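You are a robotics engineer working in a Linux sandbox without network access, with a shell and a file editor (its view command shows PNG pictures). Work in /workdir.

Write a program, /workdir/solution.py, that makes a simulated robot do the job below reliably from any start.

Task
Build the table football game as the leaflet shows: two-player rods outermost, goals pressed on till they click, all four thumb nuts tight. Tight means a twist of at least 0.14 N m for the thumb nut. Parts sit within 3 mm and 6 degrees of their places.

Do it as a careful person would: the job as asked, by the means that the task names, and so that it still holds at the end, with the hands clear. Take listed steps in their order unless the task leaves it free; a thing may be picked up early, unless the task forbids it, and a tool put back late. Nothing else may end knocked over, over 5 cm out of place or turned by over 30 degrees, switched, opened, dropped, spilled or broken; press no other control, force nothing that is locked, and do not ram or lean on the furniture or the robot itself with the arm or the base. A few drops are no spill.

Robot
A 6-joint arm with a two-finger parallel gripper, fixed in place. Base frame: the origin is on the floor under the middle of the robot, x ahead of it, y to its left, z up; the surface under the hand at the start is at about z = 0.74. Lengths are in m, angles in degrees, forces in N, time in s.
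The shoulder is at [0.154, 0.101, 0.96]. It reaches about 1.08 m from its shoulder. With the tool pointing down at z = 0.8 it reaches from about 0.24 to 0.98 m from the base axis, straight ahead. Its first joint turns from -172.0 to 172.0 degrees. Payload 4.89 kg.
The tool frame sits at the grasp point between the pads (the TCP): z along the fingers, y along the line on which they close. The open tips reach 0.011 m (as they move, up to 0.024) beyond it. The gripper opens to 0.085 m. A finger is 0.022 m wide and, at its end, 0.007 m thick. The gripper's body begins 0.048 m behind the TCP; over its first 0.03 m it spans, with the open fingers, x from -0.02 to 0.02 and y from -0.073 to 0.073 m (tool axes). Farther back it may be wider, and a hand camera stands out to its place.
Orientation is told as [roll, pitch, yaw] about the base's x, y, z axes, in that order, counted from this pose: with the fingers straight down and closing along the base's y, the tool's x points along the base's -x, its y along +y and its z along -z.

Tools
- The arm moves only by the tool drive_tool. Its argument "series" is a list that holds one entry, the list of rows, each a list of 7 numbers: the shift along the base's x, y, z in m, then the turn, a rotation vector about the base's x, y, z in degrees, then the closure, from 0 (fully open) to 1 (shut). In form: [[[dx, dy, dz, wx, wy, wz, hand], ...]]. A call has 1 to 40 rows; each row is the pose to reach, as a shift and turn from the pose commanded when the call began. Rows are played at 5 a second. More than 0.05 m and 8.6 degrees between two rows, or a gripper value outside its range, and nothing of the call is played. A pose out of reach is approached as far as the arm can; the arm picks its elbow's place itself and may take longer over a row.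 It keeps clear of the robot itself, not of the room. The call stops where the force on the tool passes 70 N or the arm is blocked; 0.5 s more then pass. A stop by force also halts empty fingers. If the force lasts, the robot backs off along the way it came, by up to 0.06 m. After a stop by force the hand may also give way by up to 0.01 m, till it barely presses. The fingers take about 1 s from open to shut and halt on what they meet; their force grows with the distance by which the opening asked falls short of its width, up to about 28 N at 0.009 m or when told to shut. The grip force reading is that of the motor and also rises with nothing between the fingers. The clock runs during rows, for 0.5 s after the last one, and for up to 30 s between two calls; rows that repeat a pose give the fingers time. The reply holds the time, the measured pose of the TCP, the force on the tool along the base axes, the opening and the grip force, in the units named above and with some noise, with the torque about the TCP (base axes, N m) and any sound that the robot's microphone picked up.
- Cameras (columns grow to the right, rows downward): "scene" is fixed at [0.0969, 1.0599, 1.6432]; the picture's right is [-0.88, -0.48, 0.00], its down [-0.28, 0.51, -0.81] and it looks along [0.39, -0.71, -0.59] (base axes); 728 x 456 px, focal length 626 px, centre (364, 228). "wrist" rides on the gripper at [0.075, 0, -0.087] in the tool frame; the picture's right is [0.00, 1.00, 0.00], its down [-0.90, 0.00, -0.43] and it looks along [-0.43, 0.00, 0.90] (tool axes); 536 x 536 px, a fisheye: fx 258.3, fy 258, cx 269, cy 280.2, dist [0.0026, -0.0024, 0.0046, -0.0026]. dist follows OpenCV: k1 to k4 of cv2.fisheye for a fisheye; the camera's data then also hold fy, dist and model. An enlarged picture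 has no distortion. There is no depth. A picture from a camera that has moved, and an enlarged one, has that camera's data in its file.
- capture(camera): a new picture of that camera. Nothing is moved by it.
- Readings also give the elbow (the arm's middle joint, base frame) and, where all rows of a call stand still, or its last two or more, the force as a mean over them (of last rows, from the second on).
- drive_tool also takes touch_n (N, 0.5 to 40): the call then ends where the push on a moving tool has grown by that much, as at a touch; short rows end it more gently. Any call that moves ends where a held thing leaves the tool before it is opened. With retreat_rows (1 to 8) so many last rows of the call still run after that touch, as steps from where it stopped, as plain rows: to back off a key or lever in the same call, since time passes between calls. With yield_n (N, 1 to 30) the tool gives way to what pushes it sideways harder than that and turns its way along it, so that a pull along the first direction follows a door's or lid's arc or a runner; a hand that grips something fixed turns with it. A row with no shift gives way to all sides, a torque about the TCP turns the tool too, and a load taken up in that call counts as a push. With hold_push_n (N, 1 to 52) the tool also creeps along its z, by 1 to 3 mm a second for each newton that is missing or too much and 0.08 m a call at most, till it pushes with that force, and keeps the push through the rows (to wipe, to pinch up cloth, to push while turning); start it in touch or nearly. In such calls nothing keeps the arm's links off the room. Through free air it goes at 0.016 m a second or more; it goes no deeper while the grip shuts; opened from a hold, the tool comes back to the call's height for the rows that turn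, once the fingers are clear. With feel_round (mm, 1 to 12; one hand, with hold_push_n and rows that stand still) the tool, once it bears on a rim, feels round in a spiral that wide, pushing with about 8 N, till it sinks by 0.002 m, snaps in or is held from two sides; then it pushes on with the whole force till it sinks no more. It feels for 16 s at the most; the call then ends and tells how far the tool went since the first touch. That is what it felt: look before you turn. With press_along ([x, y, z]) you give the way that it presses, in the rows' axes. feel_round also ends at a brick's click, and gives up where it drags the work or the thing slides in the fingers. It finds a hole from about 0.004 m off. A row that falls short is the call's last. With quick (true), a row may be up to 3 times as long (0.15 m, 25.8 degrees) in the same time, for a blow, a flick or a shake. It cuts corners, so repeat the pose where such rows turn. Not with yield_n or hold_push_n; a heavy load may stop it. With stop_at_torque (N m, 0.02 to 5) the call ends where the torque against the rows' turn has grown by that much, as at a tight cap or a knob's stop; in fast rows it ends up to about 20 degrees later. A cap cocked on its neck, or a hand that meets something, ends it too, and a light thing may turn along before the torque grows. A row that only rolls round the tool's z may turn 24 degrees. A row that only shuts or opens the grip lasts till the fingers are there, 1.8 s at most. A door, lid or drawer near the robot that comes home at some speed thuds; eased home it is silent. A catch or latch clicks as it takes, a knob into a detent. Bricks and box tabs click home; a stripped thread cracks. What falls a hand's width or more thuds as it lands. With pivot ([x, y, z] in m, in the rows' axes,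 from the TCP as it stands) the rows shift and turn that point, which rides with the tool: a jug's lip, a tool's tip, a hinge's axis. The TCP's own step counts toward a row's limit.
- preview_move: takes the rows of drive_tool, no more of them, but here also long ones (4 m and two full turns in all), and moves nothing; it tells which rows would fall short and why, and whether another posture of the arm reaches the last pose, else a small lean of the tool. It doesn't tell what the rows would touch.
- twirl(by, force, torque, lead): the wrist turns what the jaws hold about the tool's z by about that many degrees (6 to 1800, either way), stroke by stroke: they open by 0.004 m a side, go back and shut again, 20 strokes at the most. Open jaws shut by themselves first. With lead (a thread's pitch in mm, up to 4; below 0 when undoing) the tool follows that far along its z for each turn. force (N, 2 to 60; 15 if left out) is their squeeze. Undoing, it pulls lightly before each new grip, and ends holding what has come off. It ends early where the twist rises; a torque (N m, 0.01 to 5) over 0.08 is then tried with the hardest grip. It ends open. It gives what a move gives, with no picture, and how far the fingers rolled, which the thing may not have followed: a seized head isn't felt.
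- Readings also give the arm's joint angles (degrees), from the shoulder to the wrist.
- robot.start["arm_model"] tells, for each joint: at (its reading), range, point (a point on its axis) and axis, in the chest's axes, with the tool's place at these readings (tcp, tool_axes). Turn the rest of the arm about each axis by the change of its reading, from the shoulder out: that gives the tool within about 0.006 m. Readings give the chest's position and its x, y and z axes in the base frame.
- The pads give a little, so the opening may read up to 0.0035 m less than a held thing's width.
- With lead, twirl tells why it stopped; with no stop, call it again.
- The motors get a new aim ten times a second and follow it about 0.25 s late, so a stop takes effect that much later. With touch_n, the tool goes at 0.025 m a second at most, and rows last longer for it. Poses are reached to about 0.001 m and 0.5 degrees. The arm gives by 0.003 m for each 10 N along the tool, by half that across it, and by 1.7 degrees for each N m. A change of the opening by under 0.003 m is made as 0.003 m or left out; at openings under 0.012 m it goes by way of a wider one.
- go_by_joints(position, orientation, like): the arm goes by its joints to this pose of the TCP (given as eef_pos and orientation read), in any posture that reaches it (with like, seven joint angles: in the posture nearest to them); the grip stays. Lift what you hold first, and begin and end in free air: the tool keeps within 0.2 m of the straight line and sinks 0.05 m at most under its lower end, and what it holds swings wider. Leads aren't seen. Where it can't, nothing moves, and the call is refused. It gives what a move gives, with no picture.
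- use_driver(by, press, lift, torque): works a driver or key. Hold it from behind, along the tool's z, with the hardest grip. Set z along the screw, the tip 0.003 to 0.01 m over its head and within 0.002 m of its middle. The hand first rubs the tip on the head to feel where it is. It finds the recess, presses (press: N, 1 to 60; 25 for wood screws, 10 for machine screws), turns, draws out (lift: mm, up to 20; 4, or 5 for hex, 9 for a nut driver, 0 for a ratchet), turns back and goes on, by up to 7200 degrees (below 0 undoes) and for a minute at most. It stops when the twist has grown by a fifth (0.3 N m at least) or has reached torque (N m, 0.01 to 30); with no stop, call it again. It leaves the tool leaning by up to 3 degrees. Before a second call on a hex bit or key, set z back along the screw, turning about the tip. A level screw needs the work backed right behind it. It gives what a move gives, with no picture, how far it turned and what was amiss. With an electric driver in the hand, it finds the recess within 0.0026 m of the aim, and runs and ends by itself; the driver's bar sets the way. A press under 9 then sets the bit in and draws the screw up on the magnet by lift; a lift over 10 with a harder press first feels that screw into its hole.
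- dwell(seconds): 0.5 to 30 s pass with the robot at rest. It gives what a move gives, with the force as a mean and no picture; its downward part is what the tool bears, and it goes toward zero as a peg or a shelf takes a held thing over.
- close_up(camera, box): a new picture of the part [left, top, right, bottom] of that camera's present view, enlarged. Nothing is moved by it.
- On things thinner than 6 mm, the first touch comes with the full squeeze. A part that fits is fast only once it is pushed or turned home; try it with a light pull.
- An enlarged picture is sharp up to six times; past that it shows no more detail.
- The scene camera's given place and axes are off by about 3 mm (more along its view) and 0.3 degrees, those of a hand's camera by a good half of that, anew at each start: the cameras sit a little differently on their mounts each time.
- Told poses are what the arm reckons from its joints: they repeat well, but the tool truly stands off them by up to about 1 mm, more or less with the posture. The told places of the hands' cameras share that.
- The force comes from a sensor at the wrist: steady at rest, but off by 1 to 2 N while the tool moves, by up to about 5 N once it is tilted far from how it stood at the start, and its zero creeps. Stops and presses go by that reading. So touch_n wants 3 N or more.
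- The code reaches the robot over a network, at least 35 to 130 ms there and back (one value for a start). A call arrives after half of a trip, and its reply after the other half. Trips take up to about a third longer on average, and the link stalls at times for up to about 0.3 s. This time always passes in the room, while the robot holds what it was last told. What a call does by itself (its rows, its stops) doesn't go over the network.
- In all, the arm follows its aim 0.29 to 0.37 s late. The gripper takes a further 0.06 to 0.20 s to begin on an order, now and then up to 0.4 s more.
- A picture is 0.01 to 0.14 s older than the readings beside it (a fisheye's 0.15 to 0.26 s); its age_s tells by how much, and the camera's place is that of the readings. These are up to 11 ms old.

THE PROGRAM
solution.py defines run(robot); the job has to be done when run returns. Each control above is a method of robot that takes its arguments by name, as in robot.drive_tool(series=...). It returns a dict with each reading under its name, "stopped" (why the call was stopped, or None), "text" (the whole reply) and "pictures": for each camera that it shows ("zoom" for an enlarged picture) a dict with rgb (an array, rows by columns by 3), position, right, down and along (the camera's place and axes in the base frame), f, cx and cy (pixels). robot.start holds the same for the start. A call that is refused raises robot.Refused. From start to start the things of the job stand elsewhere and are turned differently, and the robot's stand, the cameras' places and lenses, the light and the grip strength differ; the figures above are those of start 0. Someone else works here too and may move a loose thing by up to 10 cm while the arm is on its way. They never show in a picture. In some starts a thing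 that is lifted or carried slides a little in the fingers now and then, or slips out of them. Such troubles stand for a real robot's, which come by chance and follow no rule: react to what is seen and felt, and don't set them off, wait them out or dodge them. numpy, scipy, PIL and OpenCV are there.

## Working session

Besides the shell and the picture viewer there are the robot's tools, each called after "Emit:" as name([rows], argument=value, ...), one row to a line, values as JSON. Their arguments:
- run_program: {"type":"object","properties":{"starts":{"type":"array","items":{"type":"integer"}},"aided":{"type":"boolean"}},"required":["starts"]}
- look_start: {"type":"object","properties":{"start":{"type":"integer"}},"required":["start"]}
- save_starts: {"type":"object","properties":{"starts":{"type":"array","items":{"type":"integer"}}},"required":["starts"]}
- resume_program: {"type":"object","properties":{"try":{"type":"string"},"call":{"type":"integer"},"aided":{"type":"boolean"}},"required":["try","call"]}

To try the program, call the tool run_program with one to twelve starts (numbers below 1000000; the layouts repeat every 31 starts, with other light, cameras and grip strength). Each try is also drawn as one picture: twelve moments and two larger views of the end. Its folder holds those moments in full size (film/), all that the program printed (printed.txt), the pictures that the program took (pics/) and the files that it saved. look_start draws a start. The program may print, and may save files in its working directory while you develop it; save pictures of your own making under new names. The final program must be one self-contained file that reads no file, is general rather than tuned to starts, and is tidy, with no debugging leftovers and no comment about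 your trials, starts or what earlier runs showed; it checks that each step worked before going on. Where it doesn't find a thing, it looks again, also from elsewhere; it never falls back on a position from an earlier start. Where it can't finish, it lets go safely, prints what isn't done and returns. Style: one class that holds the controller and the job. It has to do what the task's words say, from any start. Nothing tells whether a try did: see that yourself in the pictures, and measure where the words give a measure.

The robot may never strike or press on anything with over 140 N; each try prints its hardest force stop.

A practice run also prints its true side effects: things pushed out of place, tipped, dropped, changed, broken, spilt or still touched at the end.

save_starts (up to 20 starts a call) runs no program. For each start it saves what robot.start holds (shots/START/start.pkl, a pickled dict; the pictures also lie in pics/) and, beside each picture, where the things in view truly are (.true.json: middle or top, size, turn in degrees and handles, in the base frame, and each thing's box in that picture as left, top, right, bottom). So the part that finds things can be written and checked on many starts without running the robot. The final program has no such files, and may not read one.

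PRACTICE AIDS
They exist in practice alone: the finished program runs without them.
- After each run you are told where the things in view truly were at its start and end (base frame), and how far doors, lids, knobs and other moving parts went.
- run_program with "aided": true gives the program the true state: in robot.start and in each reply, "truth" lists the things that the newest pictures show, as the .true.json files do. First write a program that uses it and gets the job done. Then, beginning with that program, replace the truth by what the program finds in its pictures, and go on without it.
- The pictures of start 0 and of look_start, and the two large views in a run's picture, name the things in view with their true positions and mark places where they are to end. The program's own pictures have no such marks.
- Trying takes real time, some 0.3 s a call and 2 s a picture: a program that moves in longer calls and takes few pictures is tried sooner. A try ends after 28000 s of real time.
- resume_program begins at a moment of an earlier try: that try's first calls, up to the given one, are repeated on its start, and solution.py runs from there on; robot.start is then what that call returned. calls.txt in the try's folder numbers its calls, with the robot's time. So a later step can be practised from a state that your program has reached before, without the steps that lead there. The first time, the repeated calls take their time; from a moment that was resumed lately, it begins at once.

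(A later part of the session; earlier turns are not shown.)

```bash
cd /workdir; cat src/e_arm.py; sed -n 1,330p src/f_control.py
```

```text
# -------------------------------------------------------------------- arm

DOWN = turn('y', 180)                   # the tool's axes at orientation [0, 0, 0]
FULL_OPENING = 0.085
FIRST_JOINT = np.array([0.06, 0.0, 0.96])
SIDE_OFFSET, WRIST_LINK, TOOL_LENGTH, ARM_LENGTH = 0.1336, 0.0997, 0.2423, 0.805
ROLL_LIMIT = 170
GIVE = 0.3 * MM                         # how far the arm gives along the tool, for each newton


def wrist_of(place, pointing):
    """The frame from which the last joint counts, that of the fourth joint, and the arm's stretch."""
    wrist = place - TOOL_LENGTH * pointing - FIRST_JOINT
    first = np.arctan2(wrist[1], wrist[0]) - np.arcsin(min(1, SIDE_OFFSET / np.hypot(*wrist[:2])))
    ahead, side = np.array([[np.cos(first), np.sin(first), 0], [-np.sin(first), np.cos(first), 0]])
    back = unit(np.cross(side, pointing))
    joint = wrist + WRIST_LINK * back
    last, fourth = shift(*place), shift(*FIRST_JOINT + joint)
    last[:3, :3] = np.array([back, np.cross(pointing, back), pointing]).T
    fourth[:3, :3] = np.array([ahead, side, Z]).T
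    return Record(last=last, fourth=fourth, stretch=np.hypot(joint @ ahead, joint[2]))


def wrist_at(pose):
    return wrist_of(pose[:3, 3], pose[:3, 2])


def roll_of(pose):
    return heading(pose[:3, 0] @ wrist_at(pose).last[:3, :3])


def reachable(pose):
    return pose[2, 2] < -0.5 and 0.22 < wrist_at(pose).stretch < ARM_LENGTH and abs(roll_of(pose)) < ROLL_LIMIT


def tool_pose(place, yaw=0.0, pitch=0.0):
    return shift(*place) @ turn('yz', pitch, yaw) @ DOWN


def path(start, end, stride, swing):
    """Poses along the straight line, turning the way that the last joint allows."""
    rolls = roll_of(start), roll_of(end)
    count = max(1, int(np.linalg.norm(end[:3, 3] - start[:3, 3]) / stride + 0.999))
    while True:
        poses = [start]
        for share in np.linspace(0, 1, count + 1)[1:]:
            place, pointing = (start[:3, k] + share * (end[:3, k] - start[:3, k]) for k in (3, 2))
            roll = rolls[0] + share * (rolls[1] - rolls[0])
            poses.append(wrist_of(place, unit(pointing)).last @ turn('z', roll))
        widest = max(apart(*pair)[1] for pair in zip(poses, poses[1:]))
        if widest <= swing:
            return poses[1:]
        count = max(count + 1, int(count * min(widest / swing, 4)))


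def route(corners, stride, swing):
    """The paths from each corner to the next."""
    return [pose for start, end in zip(corners, corners[1:]) if not np.allclose(start, end)
            for pose in path(start, end, stride, swing)]


def nearest_on(line, pose):
    """The pose on the way through the line's poses that is nearest to the given one."""
    way = [start @ small_motion(share * motion_of(inverse(start) @ end))
           for start, end in zip(line, line[1:]) for share in np.linspace(0, 1, 21)]
    return min(way, key=lambda one: np.dot(apart(one, pose), (1, 0.5 * MM)))


def within_reach(pose):
    """The pose, drawn in toward the robot as far as is needed."""
    inward = shift(*unit((FIRST_JOINT - pose[:3, 3]) * [1, 1, 0]) * 0.01)
    while wrist_at(pose).stretch > ARM_LENGTH:
        pose = inward @ pose
    return pose


# ---------------------------------------------------------------- the kit

def grip(width, holds, depth, floor, turns=(0, 180), slants=(), sides=(), squares=0,
         stance=UPRIGHT, cost=0, fits=True):
    """The ways to hold a part across that width when it rests in the stance; lengths are given in mm.

    The fingers close on one of the holds, the best first, with their tips that deep beyond it
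    but not under the floor. The turns are the directions in which they may close, 0 being along
    y. They may lean, slant and shift to the sides; up to a certain slant they square the part
    as they shut. A grasp has a cost, the tool's pose in the part's frame, the part's pose in
    the shut hand, and tells whether it is firm enough to fit the part with.
    """
    def lacking(tool):
        return max(0, floor * MM - carry(tool, tips)[:, 2].min())

    def both_ways(values):
        return 0, *values, *(-value for value in values)

    width, depth, grasps = width * MM, depth * MM, []
    forward = shift(z=depth - tip_reach(width))
    tips = [(x, y, tip_reach(width)) for x in (-0.011, 0.011) for y in (-width / 2 - 0.007, width / 2 + 0.007)]
    for (rank, hold), yaw, lean, side, slant in itertools.product(
            enumerate(holds), turns, range(-50, 51, 10), both_ways(sides), both_ways(slants)):
        square = shift(*carry(stance, np.array(hold) * MM)) @ turn('yz', lean, yaw) @ DOWN
        square = square @ shift(x=side * MM + 0.7 * np.sign(lean) * lacking(square @ forward))
        tool, firm = square @ turn('x', slant) @ forward, abs(slant) <= squares
        raised = inverse(stance) @ shift(z=lacking(tool))
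        awkward = (rank + 1) // 2 * 1.5 + abs(lean) / 10 + abs(side) / 3 + abs(slant) / 3 + 3 * (not firm)
        if lacking(tool) < 0.6 * depth + 3 * MM:
            grasps.append(Record(cost=cost + awkward, tool=raised @ tool, fits=fits and firm, width=width,
                                 widest=width + 3.3 * MM + 0.4 * MM * abs(slant),
                                 held=inverse(raised @ (square @ forward if firm else tool))))
    return grasps


def grips_fallen(stances, *arguments, **options):
    """Grasps for a part that has fallen over; it is stood up, and taken anew, before it is fitted."""
    return [grasp for stance in stances for grasp in grip(*arguments, stance=stance, cost=5, fits=False, **options)]


def fingertip_presses():
    """Openings and poses of the tool that set a fingertip on a small top at the origin, the plainest first."""
    postures = sorted(itertools.product(range(-40, 41, 10), range(-5, 40, 5), (0, 4, 7)),
                      key=lambda posture: np.abs(posture) @ (1, 1, 2))
    for (lean, slant, inset), yaw, opening in itertools.product(postures, range(0, 360, 30), (0, FULL_OPENING)):
        across = -opening / 2 - 0.0035 if opening else 0.007 * np.sign(slant)
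        tip = shift(-0.011 * np.sign(lean), across, tip_reach(opening))
        yield opening, tool_pose(0 * Z, yaw, lean) @ shift(y=inset * MM) @ turn('x', slant) @ inverse(tip)


def kind(shape, grasps, entry, bears=3, stand_off=0):
    """How a part is handled; lengths are given in mm.

    It comes down the stand-off behind its seat, meets its guides at the entry height over
    the seat, and is as far in as it goes by itself once it bears.
    """
    return Record(shape=shape, grasps=sorted(grasps, key=lambda grasp: grasp.cost), entry=entry * MM,
                  bears=bears * MM, stand_off=stand_off * MM)


def kit():
    """The kinds of parts, in the order in which they are looked for."""
    kinds, across, any_way, slants = {}, (90, 270), range(0, 360, 15), (8, 16, 24, 32)
    for colour in ('red', 'blue'):
        shape = goal_model(colour)
        grasps = grip(66, [(0, 0, 23)], 11, 7, slants=(8, 16))
        grasps += grip(32, [(0, -20, 23), (0, 20, 23)], 11, 7, across, slants, cost=4, fits=False)
        grasps += grips_fallen(shape.fallen, 66, [(0, 0, 22)], 7, 2)
        grasps += grips_fallen(shape.fallen[2:], 66, [(-15, 0, 25), (15, 0, 25)], 2, 2)
        grasps += grips_fallen(shape.fallen[:2], 34, [(0, -25, 17), (0, 25, 17)], -2, 2, across, slants)
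        kinds[f'{colour} goal'] = kind(shape, grasps, PIN_TOP, 3.2, stand_off=3)
        for name, players, holds in (('three', (-50, 0, 50), (-25, 25, -90)), ('two', (-38, 38), (-15, 0, 15, -90))):
            grasps = [grasp for roll in (8, 16, 24, 36, 48, 60, 75, 90, 0) for way in {roll, -roll}
                      for grasp in grip(6, [(0, y, 0) for y in holds], 9 if roll < 70 else 6, -20, across,
                                        stance=turn('y', way), cost=roll / 4)]
            kinds[f'{colour} {name}-player rod'] = kind(rod_model(colour, players), grasps, NOTCH_DEPTH, 5)
        shape = score_bar_model(colour)
        grasps = grip(16, [(0, y, 5) for y in (0, -15, 15, -28, 28)], 4, 1, across, (8, 16))
        grasps += grips_fallen(shape.fallen, 25, [(0, y, 12.5) for y in (20, 10, 30)], 5, 1, across)
        grasps += [grasp for stance in shape.fallen
                   for grasp in grips_fallen([stance], 3.5, [(3.5 * stance[2, 0], -40.2, 22.5)], 1.5, 1.5)]
        kinds[f'{colour} score bar'] = kind(shape, grasps, 6, 2.5)
    shape = end_wall_model()
    grasps = grip(22, [(0, 0, 41), (0, -45, 38), (0, 45, 38)], 14, 15, across, (8, 24, 32), squares=8)
    grasps += [grasp for stance in shape.fallen for y in (-66, 66)
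               for grasp in grips_fallen([stance], 72, [(8.5 * stance[2, 0], y, 11.5), (0, y, 14)], 3, 2)]
    grasps += grips_fallen(shape.fallen, 18, [(0, 0, 41)], 6, 2, across)
    kinds['end wall'] = kind(shape, grasps, STUD_TOP)
    shape = side_wall_model()
    grasps = grip(8, [(x, 0, 36) for x in (0, -30, 30)], 14, 18, slants=(8, 16, 24), squares=24)
    grasps += grip(8, [(x, 0, 43) for x in (0, -60, 60, -120, 120)], 7, 18, slants=(35, 42), squares=42, cost=3)
    grasps += grips_fallen(shape.fallen[1:], 50, [(x, 0, 25) for x in (0, -64, 64)], 3, 1)
    kinds['side wall'] = kind(shape, grasps, WALL)
    grasps = grip(22, [(x, 0, 5) for x in (0, -30, 30, -60, 60)], 5, 0.5, slants=(8, 16))
    kinds['top rail'] = kind(rail_model(), grasps, STUD_TOP - WALL)
    shape = nut_model()
    grasps = grip(20, [(0, 0, 7)], 4, 2.5, any_way, sides=[4])
    grasps += grips_fallen(shape.fallen, 20, [(0, 0, 6)], 5, 2, across, [12], sides=(4, 7))
    grasps += grips_fallen(shape.fallen, 12, [(0, 0, 6)], 5, 2, slants=[12], sides=(4, 7))
    kinds['thumb nut'] = kind(shape, grasps, STUD_TOP - WALL - RAIL, 7.2)
    cramped = dict(slants=[12], sides=[7], cost=2, fits=False)
    grasps = grip(20, [(0, 0, 10)], 6, 3, any_way, sides=[4]) + grip(20, [(0, 0, 10)], 6, 3, any_way[::2], **cramped)
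    kinds['ball'] = kind(ball_model(), grasps, 2, 3.5)
    return kinds


def leaflet_steps():
    """Each part's seat on the board, in the leaflet's order."""
    steps = [('end wall', -STUD_X, 0, 0, 0), ('end wall', STUD_X, 0, 0, 180),
             ('side wall', 0, STUD_Y, 0, 0), ('side wall', 0, -STUD_Y, 0, 0),
             ('red goal', -PIN_X, 0, 0, 0), ('blue goal', PIN_X, 0, 0, 180),
             ('red three-player rod', NOTCHES[2], 0, ROD_HEIGHT, 0),
             ('red two-player rod', NOTCHES[0], 0, ROD_HEIGHT, 0),
             ('blue three-player rod', NOTCHES[1], 0, ROD_HEIGHT, 180),
             ('blue two-player rod', NOTCHES[3], 0, ROD_HEIGHT, 180),
             *[('top rail', 0, STUD_Y * s, WALL, 0) for s in (1, -1)],
             *[('thumb nut', STUD_X * s, STUD_Y * t, WALL + RAIL, 0)
               for s, t in ((1, 1), (-1, -1), (-1, 1), (1, -1))],
             ('red score bar', -STUD_X, 0, WALL, 180), ('blue score bar', STUD_X, 0, WALL, 180),
             *[('ball', 0, STUD_Y * s, WALL + RAIL - 2, 0) for s in (1, -1)]]
    return [Record(name=name, seat=shift(x * MM, y * MM, z * MM) @ turn('z', yaw), part=None, tries=0)
            for name, x, y, z, yaw in steps]


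class Trouble(Exception):
    """An attempt went wrong; the step can be tried again."""


class Failure(Exception):
    """The job can not be finished."""


class TableFootball:
    """The controller and the job."""

    HOVER = 0.085                       # how far the tool stands back to look at a part
    DETOUR = 10                         # the cost of having to take a part a second time
    NUT_TORQUE = 0.25                   # N m
    STATIONS = (0.55, 0.22, -0.10, -0.40, -0.68)

    def __init__(self, robot):
        self.robot = robot
        self.reading = robot.start
        self.aim = self.tool()          # the commanded pose
        self.opening = FULL_OPENING
        self.zero = self.wrench()
        self.correction = np.eye(4)
        self.kinds = kit()
        self.steps = leaflet_steps()
        self.things = []
        self.pitch = self.table = self.bare = None
        self.headroom = 0.018           # the room kept on the way from place to place
        self.back = 1.012               # the room's wall is beyond this x
        self.load = self.held = None    # the part in the hand and its pose in the tool's frame
        self.grasp = None               # the way in which it was taken
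        self.misses = []                # the tool's poses at grasps that failed

    # ------------------------------------------------------------- moving

    def tool(self):
        return shift(*self.reading['eef_pos']) @ turn('xyz', *self.reading['orientation']) @ DOWN

    def wrench(self):
        return np.r_[self.reading.get('mean force', self.reading['force']), self.reading['ft_torque']]

    def holding(self):
        return self.reading['width'] > max(self.grasp.width - 4.7 * MM, 0.5 * MM)

    def order(self, control, **arguments):
        try:
            self.reading = control(**arguments)
        except self.robot.Refused as refusal:
            raise Trouble(f'a move was refused: {refusal}')

    def drive(self, poses, **options):
        """Plays the poses as rows. Returns whether the last of them was reached."""
        closure = float(np.clip(1 - self.opening / FULL_OPENING, 0, 1))
        while poses:
            rows = []
            for pose in poses[:40]:
                swing = np.degrees(motion_of(pose @ inverse(self.aim))[3:])
                if np.linalg.norm(swing) > 170:
                    break
                rows.append([*map(float, np.r_[pose[:3, 3] - self.aim[:3, 3], swing]), closure])
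            self.order(self.robot.drive_tool, series=[rows], **options)
            line, poses = [self.aim] + poses[:len(rows)], poses[len(rows):]
            distance, angle = apart(line[-1], self.tool())
            reached = not self.reading['stopped'] and distance < 0.02 and angle < 4
            self.aim = line[-1] if reached else nearest_on(line, self.tool())
            if self.load and not self.holding():
                raise Trouble('it has left the fingers')
            if not reached:
                return False
        return True

    def move(self, pose, stride=0.03, swing=8.0, rest=0, **options):
        return self.drive(path(self.aim, pose, stride, swing) + [pose] * rest, **options)

    def set_fingers(self, opening):
        self.opening = opening
        self.drive([self.aim] * 2)

    def known(self, *without):
        return [(thing.shape, thing.pose) for thing in self.things
                if not any(thing is other for other in without)]

    @staticmethod
    def hand(opening, whole=True):
        return hand_model(round(np.clip(opening, 0, FULL_OPENING) / 0.002) * 0.002, whole)

    def has_room(self, tool, opening, known, room, load=None):
        """Whether the hand, with its load, keeps that much room from the known things."""
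        bodies = [(self.hand(opening), tool), (wrist_model(), wrist_at(tool).fourth)]
        bodies += [(load.shape, tool @ self.held)] if load else []
        corners = np.vstack([carry(pose, shape.corners) for shape, pose in bodies])
        return (corners[:, 0].max() < self.back and corners[:, 2].min() > TABLE
                and all(gap(*body, *other, room) >= room for body in bodies for other in known))

    def travel(self, target):
        """Goes up, across and down to the pose, high enough to clear everything."""
        start, known = self.aim, self.known(self.load)
        opening = max(self.opening, self.reading['width'])
        lowest = max(start[2, 3], target[2, 3])
        for height, inset in itertools.product(np.arange(lowest, max(lowest, 1.1) + MM, 0.015), (2.0, 0.85)):
            first, last = (within_reach(shift(z=height - pose[2, 3]) @ pose) for pose in (start, target))
            way = [first, *(shift(x=min(0, inset - pose[0, 3])) @ pose for pose in (first, last)), last]
            if all(self.has_room(pose, opening, known, self.headroom, self.load)
                   for pose in [first] + route(way, 0.025, 8)):
                break
        lifted = shift(z=min(0.04, height - start[2, 3]) if self.load else 0) @ start
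        poses = route([start, lifted], 0.015, 8) + route([lifted, first], 0.04, 12) + [first]
        poses += route(way, 0.06, 15) + [last] * 2 + route([last, target], 0.03, 12) + [target] * 2
        if not self.drive(poses, quick=True):
            self.headroom = min(self.headroom + 0.02, 0.06)
            raise Trouble(f"the way was cut short: {self.reading['stopped']}")
        off, play = motion_of(inverse(self.aim) @ self.tool()), np.repeat([MM, 0.008], 3)
        self.aim = self.aim @ small_motion(off - off.clip(-play, play) / 2)

    # ------------------------------------------------------------ looking

    def look(self):
        view = view_of(self.robot.capture(camera='wrist')['pictures']['wrist'], self.correction)
        view.hiders = [(self.hand(self.reading['width'], False), self.tool())]
        return view

    def look_at(self, place, height, yaw, side=0):
        """A view of the place, leaning outward if it is far; the yaw counts from the arm's direction."""
        self.opening = self.opening if self.load else FULL_OPENING
        spot = shift(*place[:2], TABLE) @ turn('z', heading(place - FIRST_JOINT))
        for rise, lean in sorted(itertools.product(range(10), range(5)), key=sum):
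            pose = tool_pose([0, 0, height + 0.02 * rise], yaw - 12) @ shift(x=-0.04)
            pose = spot @ turn('xy', side, -10 * lean) @ pose
            if reachable(pose) and self.has_room(pose, self.opening, self.known(self.load), 0.02, self.load):
                self.travel(pose)
                break
        return self.look()

    def views_round(self, place):
        """More and more views: of the place, if one is given, and then of the whole table."""
        for height, yaw in ((0.22, 0), (0.3, 100), (0.3, -100)) if place is not None else ():
            yield self.look_at(place, height, yaw)
        for x, yaw, order in ((0.72, 100, 1), (0.45, 0, -1), (0.9, -100, 1)):
            for y in self.STATIONS[::order]:
                yield self.look_at(np.array([x, y, TABLE]), 0.27, yaw)

    def on_table(self, place, reach=0.85):
        near = self.pitch is None or np.linalg.norm(place - self.pitch.pose[:3, 3]) < reach
        return near and (place[:2] > self.table[0]).all() and place[1] < self.table[1, 1]

    def place(self, thing, pose):
        """Notes where the thing is, with its y upward if its looks allow it; the room's wall is beyond it."""
        shape, axis = thing.shape, pose[:3, 2] * np.sign(pose[2, 2] + 0.3)
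        if not shape.period:
            tilt = 0 if thing.name == 'ball' or axis[2] > 0.97 else np.degrees(np.arccos(axis[2]))
            yaw = heading(axis) + 90 if tilt else heading(self.pitch.pose[:, 0])
            pose = shift(*carry(pose, shape.middle)) @ turn('xz', tilt, yaw) @ shift(*-shape.middle)
        elif shape.period == 180 and pose[2, 1] < -0.5:
            pose = pose @ turn('z', 180)
        thing.pose = pose
        spare = -0.03 if thing.name == 'leaflet' else 0.012
        self.back = max(self.back, carry(pose, shape.corners)[:, 0].max() + spare)

    def add_thing(self, name, shape, pose):
        if pose is not None:
            self.things.append(Record(name=name, shape=shape, pose=None, seat=None))
            self.place(self.things[-1], pose)
            return self.things[-1]

    def spot(self, name, shape, views, reach=0.85):
        pose = find(views, shape, shape.rests, self.known(), lambda place: self.on_table(place, reach))
        return self.add_thing(name, shape, pose)

    def candidates(self, shape, place):
        """More and more places that look like the model, each with the number of times that it came up before."""
        earlier = []
        for view in self.views_round(place):
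            most = len(earlier) + 2
            for match, pose in search(view, shape, shape.rests + shape.fallen, self.known()):
                near = carry(pose, shape.middle)
                tried = sum(np.linalg.norm(near - other) < 0.04 for other in earlier)
                if match > 0.2 + 0.2 * tried and self.on_table(near) and len(earlier) < most:
                    earlier.append(near)
                    yield near, tried

    def search_for(self, name, shape, place=None):
        """Looks for a thing, and measures what looks like it from three sides.

        A doubtful find is taken only if nothing better turns up on the whole table.
        """
        best, found = 0, None
        for near, tried in self.candidates(shape, place):
            views = [self.look_at(near, 0.14 + shape.radius / 2, 60 * tried, side) for side in (0, 25, -25)]
            merit, pose = find_fallen(views, shape, self.known(), near, self.on_table)
            if merit > best:
                best, found = merit, pose
            if best > 1.25 - 0.12 * shape.shaded:
                break
        if found is None:
            raise (Failure if place is None else Trouble)(f'the {name} is not to be seen')
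        return self.add_thing(name, shape, found)

    def find_again(self, part):
        self.forget(part)
        return self.search_for(part.name, part.shape, middle_of(part))

    def forget(self, thing):
        self.things = [other for other in self.things if other is not thing]

    def survey(self):
        """Looks over the table, measures the camera's mount and finds everything."""
        views = []
        for y in self.STATIONS[::1 if self.aim[1, 3] > -0.1 else -1]:
            self.travel(within_reach(tool_pose([0.63, y, 1.04], -90, 8)))
            views.append(self.look())
        self.table = table_bounds(views)
        self.bare = np.any([evidence(view, 'table', []) > 0 for view in views], axis=0)
        self.pitch = self.spot('board', pitch_model(), views) or self.search_for('board', pitch_model())
        self.calibrate()
        for view in views:
            view.pose, view.maps = view.told @ self.correction, {}
        for name, shape in (('leaflet', leaflet_model()), ('rod rack', rod_rack_model()),
                            ('wall rack', wall_rack_model()), ('tray', tray_model())):
            self.spot(name, shape, views)
        self.spot('peg board', peg_board_model(), views, reach=1.1)
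        for name, one in self.kinds.items():
            for step in self.steps:
                if step.name == name:
                    self.spot(name, one.shape, views)

    def calibrate(self):
        """Finds how the camera sits on the hand from views of the board from all round."""
        sights = []
        for yaw in (-135, -45, 45, 135):
            place = self.pitch.pose[:3, 3] + [-0.04, 0, 0.19]
            self.travel(tool_pose(place, yaw + heading(place - FIRST_JOINT) - 12))
            view = self.look()
            pose, share, _ = fit([view], self.pitch.shape, self.pitch.pose, (5, 5, 5, 1, 1, 1), 6 * MM)
            if share > 0.5:
                sights.append((view.told, inverse(view.pose) @ pose))
        level = levelled(self.pitch.pose, TABLE + BOARD * MM)

        def misfit(guess):
            camera, board = small_motion(guess[:6]), level @ small_motion(guess[6:])
            scatter = [motion_of(inverse(board) @ told @ camera @ seen) / np.repeat([0.3 * MM, 0.002], 3)
                       for told, seen in sights]
            return np.concatenate([*scatter, guess / [*[2 * MM] * 3, *[0.004] * 3, 1, 1, 0.5 * MM, 0.001, 0.001, 1]])

        best = least_squares(misfit, np.zeros(12), x_scale=MM, loss='soft_l1').x
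        self.correction, self.pitch.pose = small_motion(best[:6]), level @ small_motion(best[6:])

    def measure_board(self, view):
        """Measures the board anew, and moves the parts that sit on it along."""
        seated, shape = self.seated(), self.pitch.shape
        start = levelled(self.pitch.pose, TABLE + BOARD * MM)
        pose, share, count = fit([view], shape, start, (1.5, 1.5, 0.7, 0.1, 0.1, 0.4), 3 * MM, self.known(self.pitch))
        if share < 0.6 and count > 40:
            pose, share, count = fit([view], shape, start, (6, 6, 0.7, 0.1, 0.1, 2), 10 * MM, self.known(self.pitch))
        moved = share < 0.6 and count > 40
        if moved:
            views = (self.look_at(start[:3, 3], 0.3, yaw) for yaw in (0, 90, -90))
            poses = (find([other], shape, shape.rests, self.known(self.pitch, *seated), self.on_table)
                     for other in views)
            pose = next((pose for pose in poses if pose is not None), start)
        self.pitch.pose = pose
        for thing in seated:
            thing.pose = pose @ thing.seat
        if moved:
            raise Trouble('the board is not where it was')

    def locate(self, part, view):
        """Measures a loose part, near where it was. Returns whether the view shows it."""
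        rests = part.shape.rests if part.pose[2, 2] > 0.9 else []
        pose = find([view], part.shape, rests, self.known(part), self.on_table, part.pose)
        if pose is not None:
            self.place(part, pose)
        return pose is not None

    def measure_load(self, view):
        """Measures how the part lies between the fingers; it may have slid down or tilted there."""
        def judged(start, freedom, reach):
            pose, share, _ = fit([view], shape, start, freedom, reach, axes=tool)
            moved = (carry(pose, shape.middle) - carry(expected, shape.middle)) / MM
            slip = np.linalg.norm(moved) + abs(np.degrees(motion_of(pose @ inverse(expected))[3:] @ tool[:3, 1]))
            likely = moved[2] < 3 and (ball or slip < 6 or share > 0.65)
            merit = edge_support(view, shape, pose) - min(slip, 8) * (1.5 if ball else 4)
            return Record(rank=(likely, merit), share=share, pose=pose)

        part, tool = self.load, self.tool()
        shape, expected, ball = part.shape, tool @ self.held, part.name == 'ball'
        roll = 10 if shape.slack else 0.3
        freedom = (2, 0.8, 1.5, roll, 1.5, 0.3) if shape.period else (2, 0.8, 0.3, 0.2, 0.2, 0.2)
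        fits = [judged(tool @ shift(y=by * MM) @ self.held, freedom, 2 * MM) for by in (0, -1.2, 1.2)]
        slips = ([shift(x=by * MM) for by in (-3, 3)] if ball else
                 [shift(z=drop * MM) @ turn('y', tilt) for drop in (0, 6) for tilt in (0, -5, 5, -12, 12)])
        starts = [tool @ slip @ self.held for slip in slips]
        starts.append(slid_to_match(view, shape, max(fits, key=lambda one: one.rank).pose, tool[:3, 0], 0.02))
        looser = (freedom, 2 * MM) if ball else ((4, 0.8, 4, roll, 4, 0.3), 4 * MM)
        best = max(fits + [judged(start, *looser) for start in starts], key=lambda one: one.rank)
        pose = best.pose
        if best.share < (0.3 if ball else 0.45):
            raise Trouble('it is not seen in the hand')
        turned = inverse(pose) @ right_way_round([view], shape, pose, [], 0.02)
        if turned[0, 0] < 0:
            self.held = self.held @ turned
            raise Trouble('it is the other way round')
        distance, angle = apart(expected, pose)
        part.pose, self.held = pose, inverse(tool) @ pose
        if distance > 4 * MM or angle > (12 if shape.slack else 3):
            raise Trouble('it has slid in the fingers')

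    def sits(self, part, seat, view):
        """Whether the view shows the part in the seat."""
        goal = self.pitch.pose @ seat
        roll = 3 if part.shape.slack else 1
        freedom = (1.5, 1.5, 1.5, 1, roll, 1) if part.shape.period else (1.5, 1.5, 0.7, 0.3, 0.3, 0.3)
        pose, share, _ = fit([view], part.shape, goal, freedom, 4 * MM, self.known(part))
        if share > 0.45:
            part.pose = pose = right_way_round([view], part.shape, pose, self.known(part), 0.02)
        distance, angle = apart(goal, pose)
        return share > 0.45 and distance < 2.7 * MM and angle < 5

    # ----------------------------------------------------------- grasping

    def neighbours(self, part, more=()):
        """The other things, the nearest first."""
        return sorted(self.known(part) + list(more), key=lambda other: gap(part.shape, part.pose, *other, 0.06))

    def steps_aside(self):
        """Level shifts along and across the board, the shortest first."""
        return [(self.pitch.pose @ turn('z', yaw))[:3, 0] * reach
                for reach in (0.02, 0.035, 0.05, 0.07, 0.09) for yaw in range(0, 360, 30)]
```

```bash
cd /workdir; sed -n 330,809p src/f_control.py
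```

```text
    def way_out(self, part, tool, grasp):
        """The pose from which the shut hand can lift the part without catching on the game; or None."""
        game = [(thing.shape, thing.pose) for thing in self.seated()]
        bodies = (part.shape, grasp.held), (self.hand(grasp.width), UPRIGHT)
        for step in (0 * Z, -0.04 * tool[:3, 2], *(step + 4 * MM * Z for step in self.steps_aside())):
            aside = shift(*step) @ tool
            way = route([tool, aside, shift(z=0.08) @ aside], 0.01, 8)
            if reachable(aside) and all(gap(shape, pose @ place, *other, 0) > -MM / 2
                                        for pose in way for other in game for shape, place in bodies):
                return aside

    def plan(self, part, goal=None, more=()):
        """The best way to take the part; it has a cost of infinity if there is none.

        Best is a grasp that can fit it at the goal; else one that can stand it up elsewhere.
        """
        best, others = Record(cost=np.inf), self.neighbours(part, more)
        for grasp in self.kinds[part.name].grasps:
            detour = self.DETOUR * (goal is None or not grasp.fits)
            if grasp.cost + detour > best.cost:
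                continue
            tool = part.pose @ grasp.tool
            lacking = TABLE + MM - carry(tool, self.hand(grasp.width).corners)[:, 2].min()
            tool = shift(z=np.clip(lacking, 0, 4 * MM)) @ tool
            hover = tool @ shift(z=-self.HOVER)
            if tool[2, 2] > -0.55 or not all(map(reachable, (tool, shift(z=0.04) @ tool, hover))):
                continue
            cost = grasp.cost + 6 * (1 + tool[2, 2]) + abs(roll_of(tool) - roll_of(self.aim)) / 400
            cost += 4 * sum(np.dot(apart(tool, miss), (1, MM)) < 0.02 for miss in self.misses)
            if cost + detour > best.cost or not self.has_room(tool, grasp.width + 8 * MM, others, 1.5 * MM):
                continue
            left = self.setting(part, goal, grasp, grasp.held, others)
            cost += self.DETOUR * (left is None or left[2, 2] < 0.99)
            left = self.stance_for(part, grasp, grasp.held) if left is None else left
            cost += 20 * (2 if left is None else 1 - left[2, 2])
            for spare, room, extra in ((9 * MM, 5 * MM, 0), (9 * MM, 2.5 * MM, 1.5), (4 * MM, 1.5 * MM, 4)):
                opening = min(grasp.width + 2 * spare, FULL_OPENING)
                if (cost + extra < best.cost and self.has_room(tool, opening, [(part.shape, part.pose)], MM)
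                        and all(self.has_room(tool @ shift(z=-back), opening, others, room)
                                for back in (0, 0.02, 0.045, self.HOVER))
                        and (aside := self.way_out(part, tool, grasp)) is not None):
                    best = Record(cost=cost + extra, tool=tool, hover=hover, aside=aside,
                                  opening=opening, grasp=grasp)
        return best

    def can_set(self, tool, grasp, known):
        return (all(map(reachable, (tool, shift(z=0.08) @ tool, tool @ shift(z=-0.07))))
                and self.has_room(tool, grasp.width + 0.01, known, 1.5 * MM))

    def setting(self, part, goal, grasp, held, known):
        """The goal, turned as far as the part allows it, such that the hand can fit the part there; or None."""
        screws = part.name == 'thumb nut'
        crooked = np.linalg.norm(carry(held, part.shape.middle)[:2]) > 2.5 * MM or held[2, 2] > -0.998
        if goal is None or not grasp.fits or screws and crooked:
            return None
        goals = sorted((goal @ turn('z', yaw) for yaw in range(0, 360, part.shape.period or 45)),
                       key=lambda one: (float if screws else abs)(roll_of(one @ inverse(held))))
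        goals += [goal @ turn('y', roll) for roll in (20, -20, 40, -40, 55, -55) if part.shape.slack]
        for one in goals:
            tool = one @ inverse(held)
            if abs(tool[2, 1]) < 0.62 and self.can_set(tool, grasp, known):
                return one

    def stance_for(self, part, grasp, held):
        """The most upright pose, over z = 0, in which the hand can let the part go; or None."""
        yaws = range(0, 360, part.shape.period or 360)
        stances = [stance @ turn('z', yaw) for stance in part.shape.stances for yaw in yaws]
        for stance in sorted(stances, key=lambda stance: -stance[2, 2]):
            tool = stance @ inverse(held)
            lacking = 2 * MM - carry(tool, self.hand(grasp.width + 0.01).corners)[:, 2].min()
            if tool[2, 2] < -0.55 and lacking < 0.01:
                return shift(z=max(lacking, 0)) @ stance

    def leads_clear(self, part, step, known):
        """Whether the part can slide by the step to a place where the hand can take it from above."""
        slid = [shift(*share * step + 3 * MM * Z) @ part.pose for share in (0.2, 0.4, 0.6, 0.8, 1)]
        tools = [(shift(*step) @ part.pose @ grasp.tool, grasp.width + 0.018)
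                 for grasp in self.kinds[part.name].grasps if grasp.cost < 1]
        return (all(gap(part.shape, pose, *other, 0) >= 0 for pose in slid for other in known)
                and any(reachable(tool) and self.has_room(tool, opening, known, 2 * MM) for tool, opening in tools))

    def drags(self, part):
        """Ways to drag the part clear: the opening, and the tool's poses from coming to leaving."""
        known, corners = self.neighbours(part), carry(part.pose, part.shape.corners)
        top = corners[corners[:, 2] > corners[:, 2].max() - MM].mean(0)
        steps = [step for step in self.steps_aside() if self.leads_clear(part, step, known)][:8]
        steps += [unit(step) * 0.015 for step in steps]
        for opening, press in fingertip_presses():
            tool = shift(*top) @ turn('z', heading(self.pitch.pose[:, 0])) @ press
            if reachable(tool) and self.has_room(tool, opening, known, 2 * MM):
                for step, back in itertools.product(steps, (0.07 * Z, -0.07 * tool[:3, 2])):
                    way = [shift(*move) @ tool for move in (back, 0 * Z, step, step + back)]
                    if all(map(reachable, way)) and all(self.has_room(pose, opening, known, 2 * MM)
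                                                        for pose in route(way, 0.015, 8)):
                        yield opening, way

    def drag_clear(self, part):
        """Drags a part that can not be taken where it lies, with a fingertip on its top."""
        self.opening, way = next(self.drags(part), (self.opening, None))
        if way is None:
            self.find_again(part)
            raise Trouble('there is no way to hold it')
        self.travel(way[0])
        self.move(shift(z=4 * MM) @ way[1], 0.005, rest=2, touch_n=7)
        self.zero = self.wrench()
        while self.wrench()[2] - self.zero[2] < 4 and self.aim[2, 3] > way[1][2, 3] - 9 * MM:
            self.move(shift(z=-MM) @ self.aim, rest=2)
        self.move(way[2] @ inverse(way[1]) @ self.aim, 3 * MM, rest=2, touch_n=8)
        part.pose = shift(*(self.aim - way[1])[:2, 3]) @ part.pose
        self.move(way[3] @ inverse(way[2]) @ self.aim, 0.01)

    def approach(self, part, goal):
        """Brings the open hand over the part. Returns the part, the plan, and the views that showed it there."""
        views = []
        for _ in range(7):
            plan = self.plan(part, goal)
            if plan.cost == np.inf and views:
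                self.drag_clear(part)
                raise Trouble('it had to be dragged clear')
            if plan.cost == np.inf:
                view = self.look_at(part.pose[:3, 3], 0.16, 0)
            else:
                distance, angle = apart(self.aim, plan.hover)
                self.opening = plan.opening
                if views and distance < 0.02 and angle < 12:
                    return part, plan, views
                self.travel(plan.hover)
                if len(views) > 2:
                    return part, plan, views
                view = self.look()
            before = middle_of(part)
            if self.locate(part, view):
                views = [view] + (views if np.linalg.norm(middle_of(part) - before) < 4 * MM else [])
                part.pose = right_way_round(views, part.shape, part.pose, self.known(part))
            else:
                part, views = self.find_again(part), []
        raise Trouble('it is not seen clearly')

    def pick(self, part, goal):
        """Takes the part, if it can be done in a way that suits the goal."""
        part, plan, views = self.approach(part, goal)
        above, self.grasp = plan.tool @ shift(z=-0.06), plan.grasp
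        self.drive(path(self.aim, above, 0.01, 3) + path(above, plan.tool, 0.005, 3), touch_n=7)
        try:
            if apart(self.tool(), plan.tool)[0] > 3 * MM:
                raise Trouble('the fingers met something')
            view = self.look()
            pose, share, count = fit_resting(view, part.shape, part.pose, self.known(part), 3 * MM)
            if count > 25 and (share < 0.45 or np.linalg.norm((pose - part.pose)[:2, 3]) > 4 * MM):
                raise Trouble('it is no longer between the fingers')
            self.set_fingers(0)
            if not self.holding() or self.reading['width'] > self.grasp.widest:
                self.set_fingers(plan.opening)
                raise Trouble('the fingers did not get it')
        except Trouble:
            self.misses.append(plan.tool)
            self.move(plan.hover)
            self.find_again(part)
            raise
        x, _, z = (inverse(self.tool()) @ part.pose - self.grasp.held)[:3, 3]
        turned = inverse(part.pose) @ right_way_round([view, *views], part.shape, part.pose, self.known(part))
        self.load, self.held = part, shift(x, 0, z) @ self.grasp.held @ turned
        if not self.drive(route([plan.tool, plan.aside], 0.005, 3), touch_n=10):
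            self.misses.append(plan.tool)
            self.move(plan.tool, 0.005)
            self.let_go()
            raise Trouble('it does not come free')

    def let_go(self):
        part, self.load = self.load, None
        part.pose = self.tool() @ self.held
        self.set_fingers(min(max(self.grasp.width, self.reading['width']) + 0.01, FULL_OPENING))
        self.move(self.aim @ shift(z=-0.07), 0.012)

    def ledges(self, part, stance):
        """Poses of a side wall that lies flat, with room for a finger under its edge."""
        bases = [self.pitch.pose @ shift(x, y) @ turn('z', 90) for x in (0, -0.06, 0.06) for y in (-0.06, 0.06)]
        bases += [rack.pose @ shift(y=y, z=rack.shape.high[2])
                  for rack in self.loose('wall rack') for y in np.arange(-0.08, 0.09, 0.02)]
        for base, yaw in itertools.product(bases, (0, 180)):
            spot = base @ turn('z', yaw) @ shift(*-carry(stance, part.shape.middle)[:2]) @ stance
            if all(gap(part.shape, shift(z=5 * MM) @ spot, *other, 4 * MM) >= 4 * MM for other in self.known(part)):
                yield spot

    def free_spots(self, part, stance):
        """Poses of the part in that stance on the bare table, the nearest first."""
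        others = self.known(part)
        room = cv2.distanceTransform(np.uint8(self.bare), cv2.DIST_L2, 3) * CELL
        places = sorted(itertools.product(np.arange(0.36, 0.88, 0.03), np.arange(-0.6, 0.61, 0.03)),
                        key=lambda place: np.linalg.norm(place - part.pose[:2, 3]))
        places = [place for place in places if 0.38 < np.linalg.norm(place - FIRST_JOINT[:2]) < 0.82]
        for place, yaw in itertools.product(places, range(0, 360, 45)):
            spot = shift(*place, TABLE) @ turn('z', yaw) @ stance
            cells = ((carry(spot, part.shape.skin)[:, :2] - PLAN_CORNER) / CELL).astype(int)
            near_game = (np.abs(carry(inverse(self.pitch.pose) @ spot, part.shape.skin)[:, :2]) < 0.21).all(1)
            if (room[cells[:, 1], cells[:, 0]].min() > 0.02 and not near_game.any()
                    and all(gap(part.shape, spot, *other, 0.035) >= 0.035 for other in others)):
                yield spot

    def spot_for_load(self, goal):
        """Where to set the load down such that it is best taken up again."""
        part, known = self.load, self.known(self.load)
        stance = self.stance_for(part, self.grasp, self.held)
        if stance is None:
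            stance = self.tool() @ self.held
            stance = shift(*-stance[:2, 3], 0.01 - carry(stance, part.shape.corners)[:, 2].min()) @ stance
        spots = self.free_spots(part, stance)
        if part.name == 'side wall' and stance[2, 2] < 0.5:
            spots = itertools.chain(self.ledges(part, stance), spots)
        best, found, before = np.inf, None, part.pose
        spots = (spot for spot in spots if self.can_set(spot @ inverse(self.held), self.grasp, known))
        for spot in itertools.islice(spots, 24):
            self.place(part, spot)
            cost = self.plan(part, goal).cost - self.DETOUR * (goal is None)
            if found is None or cost < best - 0.5:
                best, found = cost, spot
            if best < 2:
                break
        part.pose = before
        if found is None:
            raise Trouble('there is no room to set it down')
        return found

    def set_aside(self, goal=None):
        """Stands the load on the table, where it can be taken anew."""
        spot = self.spot_for_load(goal)
        self.travel(shift(z=0.015) @ spot @ inverse(self.held))
        if self.move(shift(z=-0.035) @ self.aim, 1.5 * MM, touch_n=4):
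            raise Trouble('it did not meet the table')
        part = self.load
        self.let_go()
        self.place(part, spot)

    # ------------------------------------------------------------ fitting

    def over(self, seat, height):
        """The tool's pose that holds the load so high over the seat."""
        return self.pitch.pose @ shift(z=height) @ seat @ inverse(self.held)

    def height_over(self, seat):
        return (inverse(self.pitch.pose) @ self.tool() @ self.held)[2, 3] - seat[2, 3]

    def borne(self):
        """Whether something holds the load up, at its middle or at an end."""
        felt = self.wrench() - self.zero
        return felt[2] > 2 or np.linalg.norm(felt[3:5]) > 0.2

    def eased(self):
        """The commanded pose, having given way sideways to the guides that the load runs in."""
        felt = self.wrench() - self.zero
        if np.linalg.norm(felt[:2]) < 1.5 and abs(felt[5]) < 0.12:
            return self.aim
        return shift(*felt[:2] * 0.15 * MM) @ about(self.aim[:3, 3], felt[5] * 1.7) @ self.aim

    def wiggle(self, size):
        """Rubs the load round on what it bears on, so that it finds its way in."""
        middle, poses = (self.aim @ self.held)[:3, 3], []
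        for k in range(1, 17):
            angle, reach = k * np.pi / 4, size * min(k / 6, 1, (16 - k) / 5)
            twist = np.degrees(0.7 * reach / max(self.load.shape.radius, 0.05)) * np.sin(1.5 * angle)
            poses.append(shift(reach * np.cos(angle), reach * np.sin(angle)) @ about(middle, twist) @ self.aim)
        self.drive(poses + poses[-1:] * 2)

    def lower(self, seat, entry, floor):
        """Feels the load down its guides till it bears, no higher than the floor over its seat."""
        snags = []
        for _ in range(70):
            height = self.height_over(seat)
            if height < -8 * MM:
                raise Trouble('it met nothing at its seat')
            if not self.borne():
                stride = 4 * MM if entry - 0.012 > height > 6 * MM else 2.2 * MM
                self.move(shift(z=-stride) @ self.eased(), stride / 2, rest=2)
            elif height < floor * (1 + 0.2 * len(snags)):
                return
            else:
                snags = [earlier for earlier in snags if earlier < height + 4 * MM] + [height]
                if len(snags) > 5:
                    break
                self.wiggle((1 + 0.5 * len(snags)) * MM)
        raise Trouble('it does not go in')

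    def line_up(self, seat):
        """Measures the load and the board, and brings the load just over its guides."""
        kind = self.kinds[self.load.name]
        self.travel(self.over(seat, max(kind.entry + 0.012, 0.075 - seat[2, 3] - kind.shape.low[2])))
        self.zero = self.wrench()
        view = self.look()
        self.measure_load(view)
        self.measure_board(view)
        aside = seat @ shift(x=-kind.stand_off)
        way = [self.aim, self.over(aside, self.height_over(seat) - 4 * MM), self.over(aside, kind.entry + 3 * MM)]
        poses = route(way, 4 * MM, 3) + route([way[-1], self.over(seat, kind.entry + 1.5 * MM)], 2 * MM, 3)
        if not self.drive(poses + poses[-1:] * 2, touch_n=7) and self.height_over(seat) > kind.entry + 6 * MM:
            raise Trouble('something is in its way')

    def is_fast(self):
        """Tries the load with a light pull."""
        start = self.tool()[2, 3]
        for _ in range(30):
            self.move(shift(z=0.7 * MM) @ self.eased(), rest=2)
            pull = self.zero[2] - self.wrench()[2]
            if pull > 2.2:
                self.move(shift(z=-pull * GIVE) @ self.aim)
                return True
            if self.tool()[2, 3] > start + 2.5 * MM:
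                break
        return False

    def press_home(self, seat):
        """Presses the goal on its pins till it clicks."""
        clicked, push = False, 0
        while not clicked and push < 32 and self.height_over(seat) > -4 * MM:
            self.move(shift(z=-1.5 * MM) @ self.eased(), rest=4)
            clicked = re.search('heard.*(snap|click)', self.reading['text'])
            push = self.wrench()[2] - self.zero[2]
        self.move(shift(z=push * GIVE) @ self.aim, rest=2)
        if not clicked and not self.is_fast():
            raise Trouble('it does not click')

    def start_thread(self):
        """Turns the nut on to its thread without letting go."""
        stud = carry(self.tool() @ self.held, self.load.shape.middle)
        poses = [shift(z=-angle / 360 * MM) @ about(stud, -angle) @ self.aim
                 for angle in np.linspace(0, ROLL_LIMIT - 5 - roll_of(self.aim), 24)]
        self.drive(poses + poses[-1:] * 2, quick=True)
        if not self.is_fast():
            raise Trouble('it has not caught its thread')

    def is_tight(self):
        """Grips the nut, and measures the twist that it bears."""
        start, zero, twist = self.aim, self.wrench()[5], 0
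        self.set_fingers(0)
        while twist < 0.75 * self.NUT_TORQUE and apart(start, self.aim)[1] < 8:
            self.move(self.aim @ turn('z', 1), rest=2)
            twist = self.wrench()[5] - zero
        self.set_fingers(0.03)
        self.move(start)
        return twist >= 0.75 * self.NUT_TORQUE

    def tighten(self, seat):
        """Runs the nut down its stud till it is tight."""
        nut, self.load = self.load, None
        stud = carry(self.tool() @ self.held, nut.shape.middle)
        on_rail = (self.pitch.pose @ seat)[2, 3] + tip_reach(self.grasp.width)
        self.set_fingers(0.03)
        for _ in range(8):
            height = np.clip(self.aim[2, 3], on_rail + 4 * MM, on_rail + 7 * MM)
            self.move(tool_pose([*stud[:2], height], heading(-self.aim[:, 0])))
            self.order(self.robot.twirl, by=1800, force=15, torque=self.NUT_TORQUE, lead=1.0)
            self.aim = self.tool()
            if self.reading['width'] < self.grasp.width / 2:
                self.forget(nut)
                raise Trouble('it has left its stud')
            if self.reading['stopped'] and self.is_tight():
                return self.move(shift(z=0.05) @ self.aim, 0.012)
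        raise Failure('a thumb nut does not get tight')

    def fit_in(self, seat):
        """Sets the load into its seat and makes sure that it sits."""
        part, kind = self.load, self.kinds[self.load.name]
        self.line_up(seat)
        self.lower(seat, kind.entry, kind.bears)
        if 'nut' in part.name:
            self.start_thread()
            self.tighten(seat)
        elif 'goal' in part.name:
            self.press_home(seat)
            self.let_go()
        else:
            self.let_go()
            view, seat = self.look(), levelled(seat, seat[2, 3])
            self.measure_board(view)
            views = itertools.chain([view], (self.look_at(part.pose[:3, 3], 0.2, yaw) for yaw in (90, -90)))
            if not any(self.sits(part, seat, view) for view in views):
                raise Trouble('it does not sit in its place')
        part.pose, part.seat = self.pitch.pose @ seat, seat

    # ------------------------------------------------------------ the job

    def loose(self, name):
        return [thing for thing in self.things if thing.name == name and thing.seat is None]

    def seated(self):
        return [thing for thing in self.things if thing.seat is not None]

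    def on_board(self, thing):
        place = carry(inverse(self.pitch.pose), middle_of(thing))
        return (np.abs(place[:2]) < self.pitch.shape.high[:2]).all()

    def recover(self):
        """Brings the hand into free air after a mishap, and finds a part that it has lost."""
        lost = self.load if self.load and not self.holding() else None
        if lost:
            self.load, lost.pose = None, self.tool() @ self.held
            self.forget(lost)
        start = self.aim
        self.move(within_reach(shift(z=0.03) @ start), 0.005, rest=2)
        if self.load and self.zero[2] - self.wrench()[2] > 7:
            self.move(start, 0.005)
            self.let_go()
        if lost:
            self.find_again(lost)

    def persist(self, attempt, subject):
        """Repeats the attempt until it succeeds, recovering from each mishap."""
        mishap = False
        for _ in range(16):
            try:
                if mishap:
                    mishap = False
                    self.recover()
                if attempt(subject):
                    return
            except Trouble as trouble:
                print(f'{subject.name}: {trouble}')
                mishap = True
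        raise Failure(f'{subject.name}: giving up')

    def do_step(self, step):
        """Fetches a part and fits it, or stands it aside for a better hold. Returns whether it sits."""
        goal = self.pitch.pose @ step.seat
        if self.load is None:
            parts = self.loose(step.name) or [self.search_for(step.name, self.kinds[step.name].shape)]
            parts = [part for part in parts if self.on_board(part)] or parts
            self.pick(min(parts, key=lambda part: self.plan(part, goal).cost), goal)
            step.tries = 0
        part, step.tries = self.load, step.tries + 1
        setting = self.setting(part, goal, self.grasp, self.held, self.known(part))
        if setting is None or step.tries > 3:
            self.set_aside(goal)
        else:
            self.fit_in(inverse(self.pitch.pose) @ setting)
            step.part = part
        return step.part is not None

    def make_room(self, step):
        """Moves a part of this later step away if the game would grow over it. Returns whether none is left."""
        game = [(self.kinds[one.name].shape, self.pitch.pose @ one.seat) for one in self.steps if one.part is None]
        for part in self.loose(step.name) if self.load is None else ():
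            if any(gap(part.shape, part.pose, *other, 0.08) < 0.08 for other in game):
                now, later = (self.plan(part, more=more).cost for more in ((), game))
                if later > now + 0.9:
                    self.pick(part, None)
                    break
        if self.load is None:
            return True
        self.set_aside()
        return False

    def retire(self):
        """Sets down what is still in the hand, and takes the hand clear."""
        for _ in range(3):
            try:
                if self.load and self.holding():
                    self.set_aside()
                self.load = None
                self.move(within_reach(shift(z=0.1) @ self.aim))
                return
            except Trouble as trouble:
                print(trouble)

    def build(self):
        try:
            self.survey()
            for step in self.steps[:2]:
                self.persist(self.do_step, step)
            for step in self.steps[12:]:
                self.persist(self.make_room, step)
            for step in self.steps[2:]:
                self.persist(self.do_step, step)
        except (Trouble, Failure) as failure:
            print(failure)
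        self.retire()
        print('Not done:', [step.name for step in self.steps if step.part is None])


def run(robot):
    TableFootball(robot).build()
```

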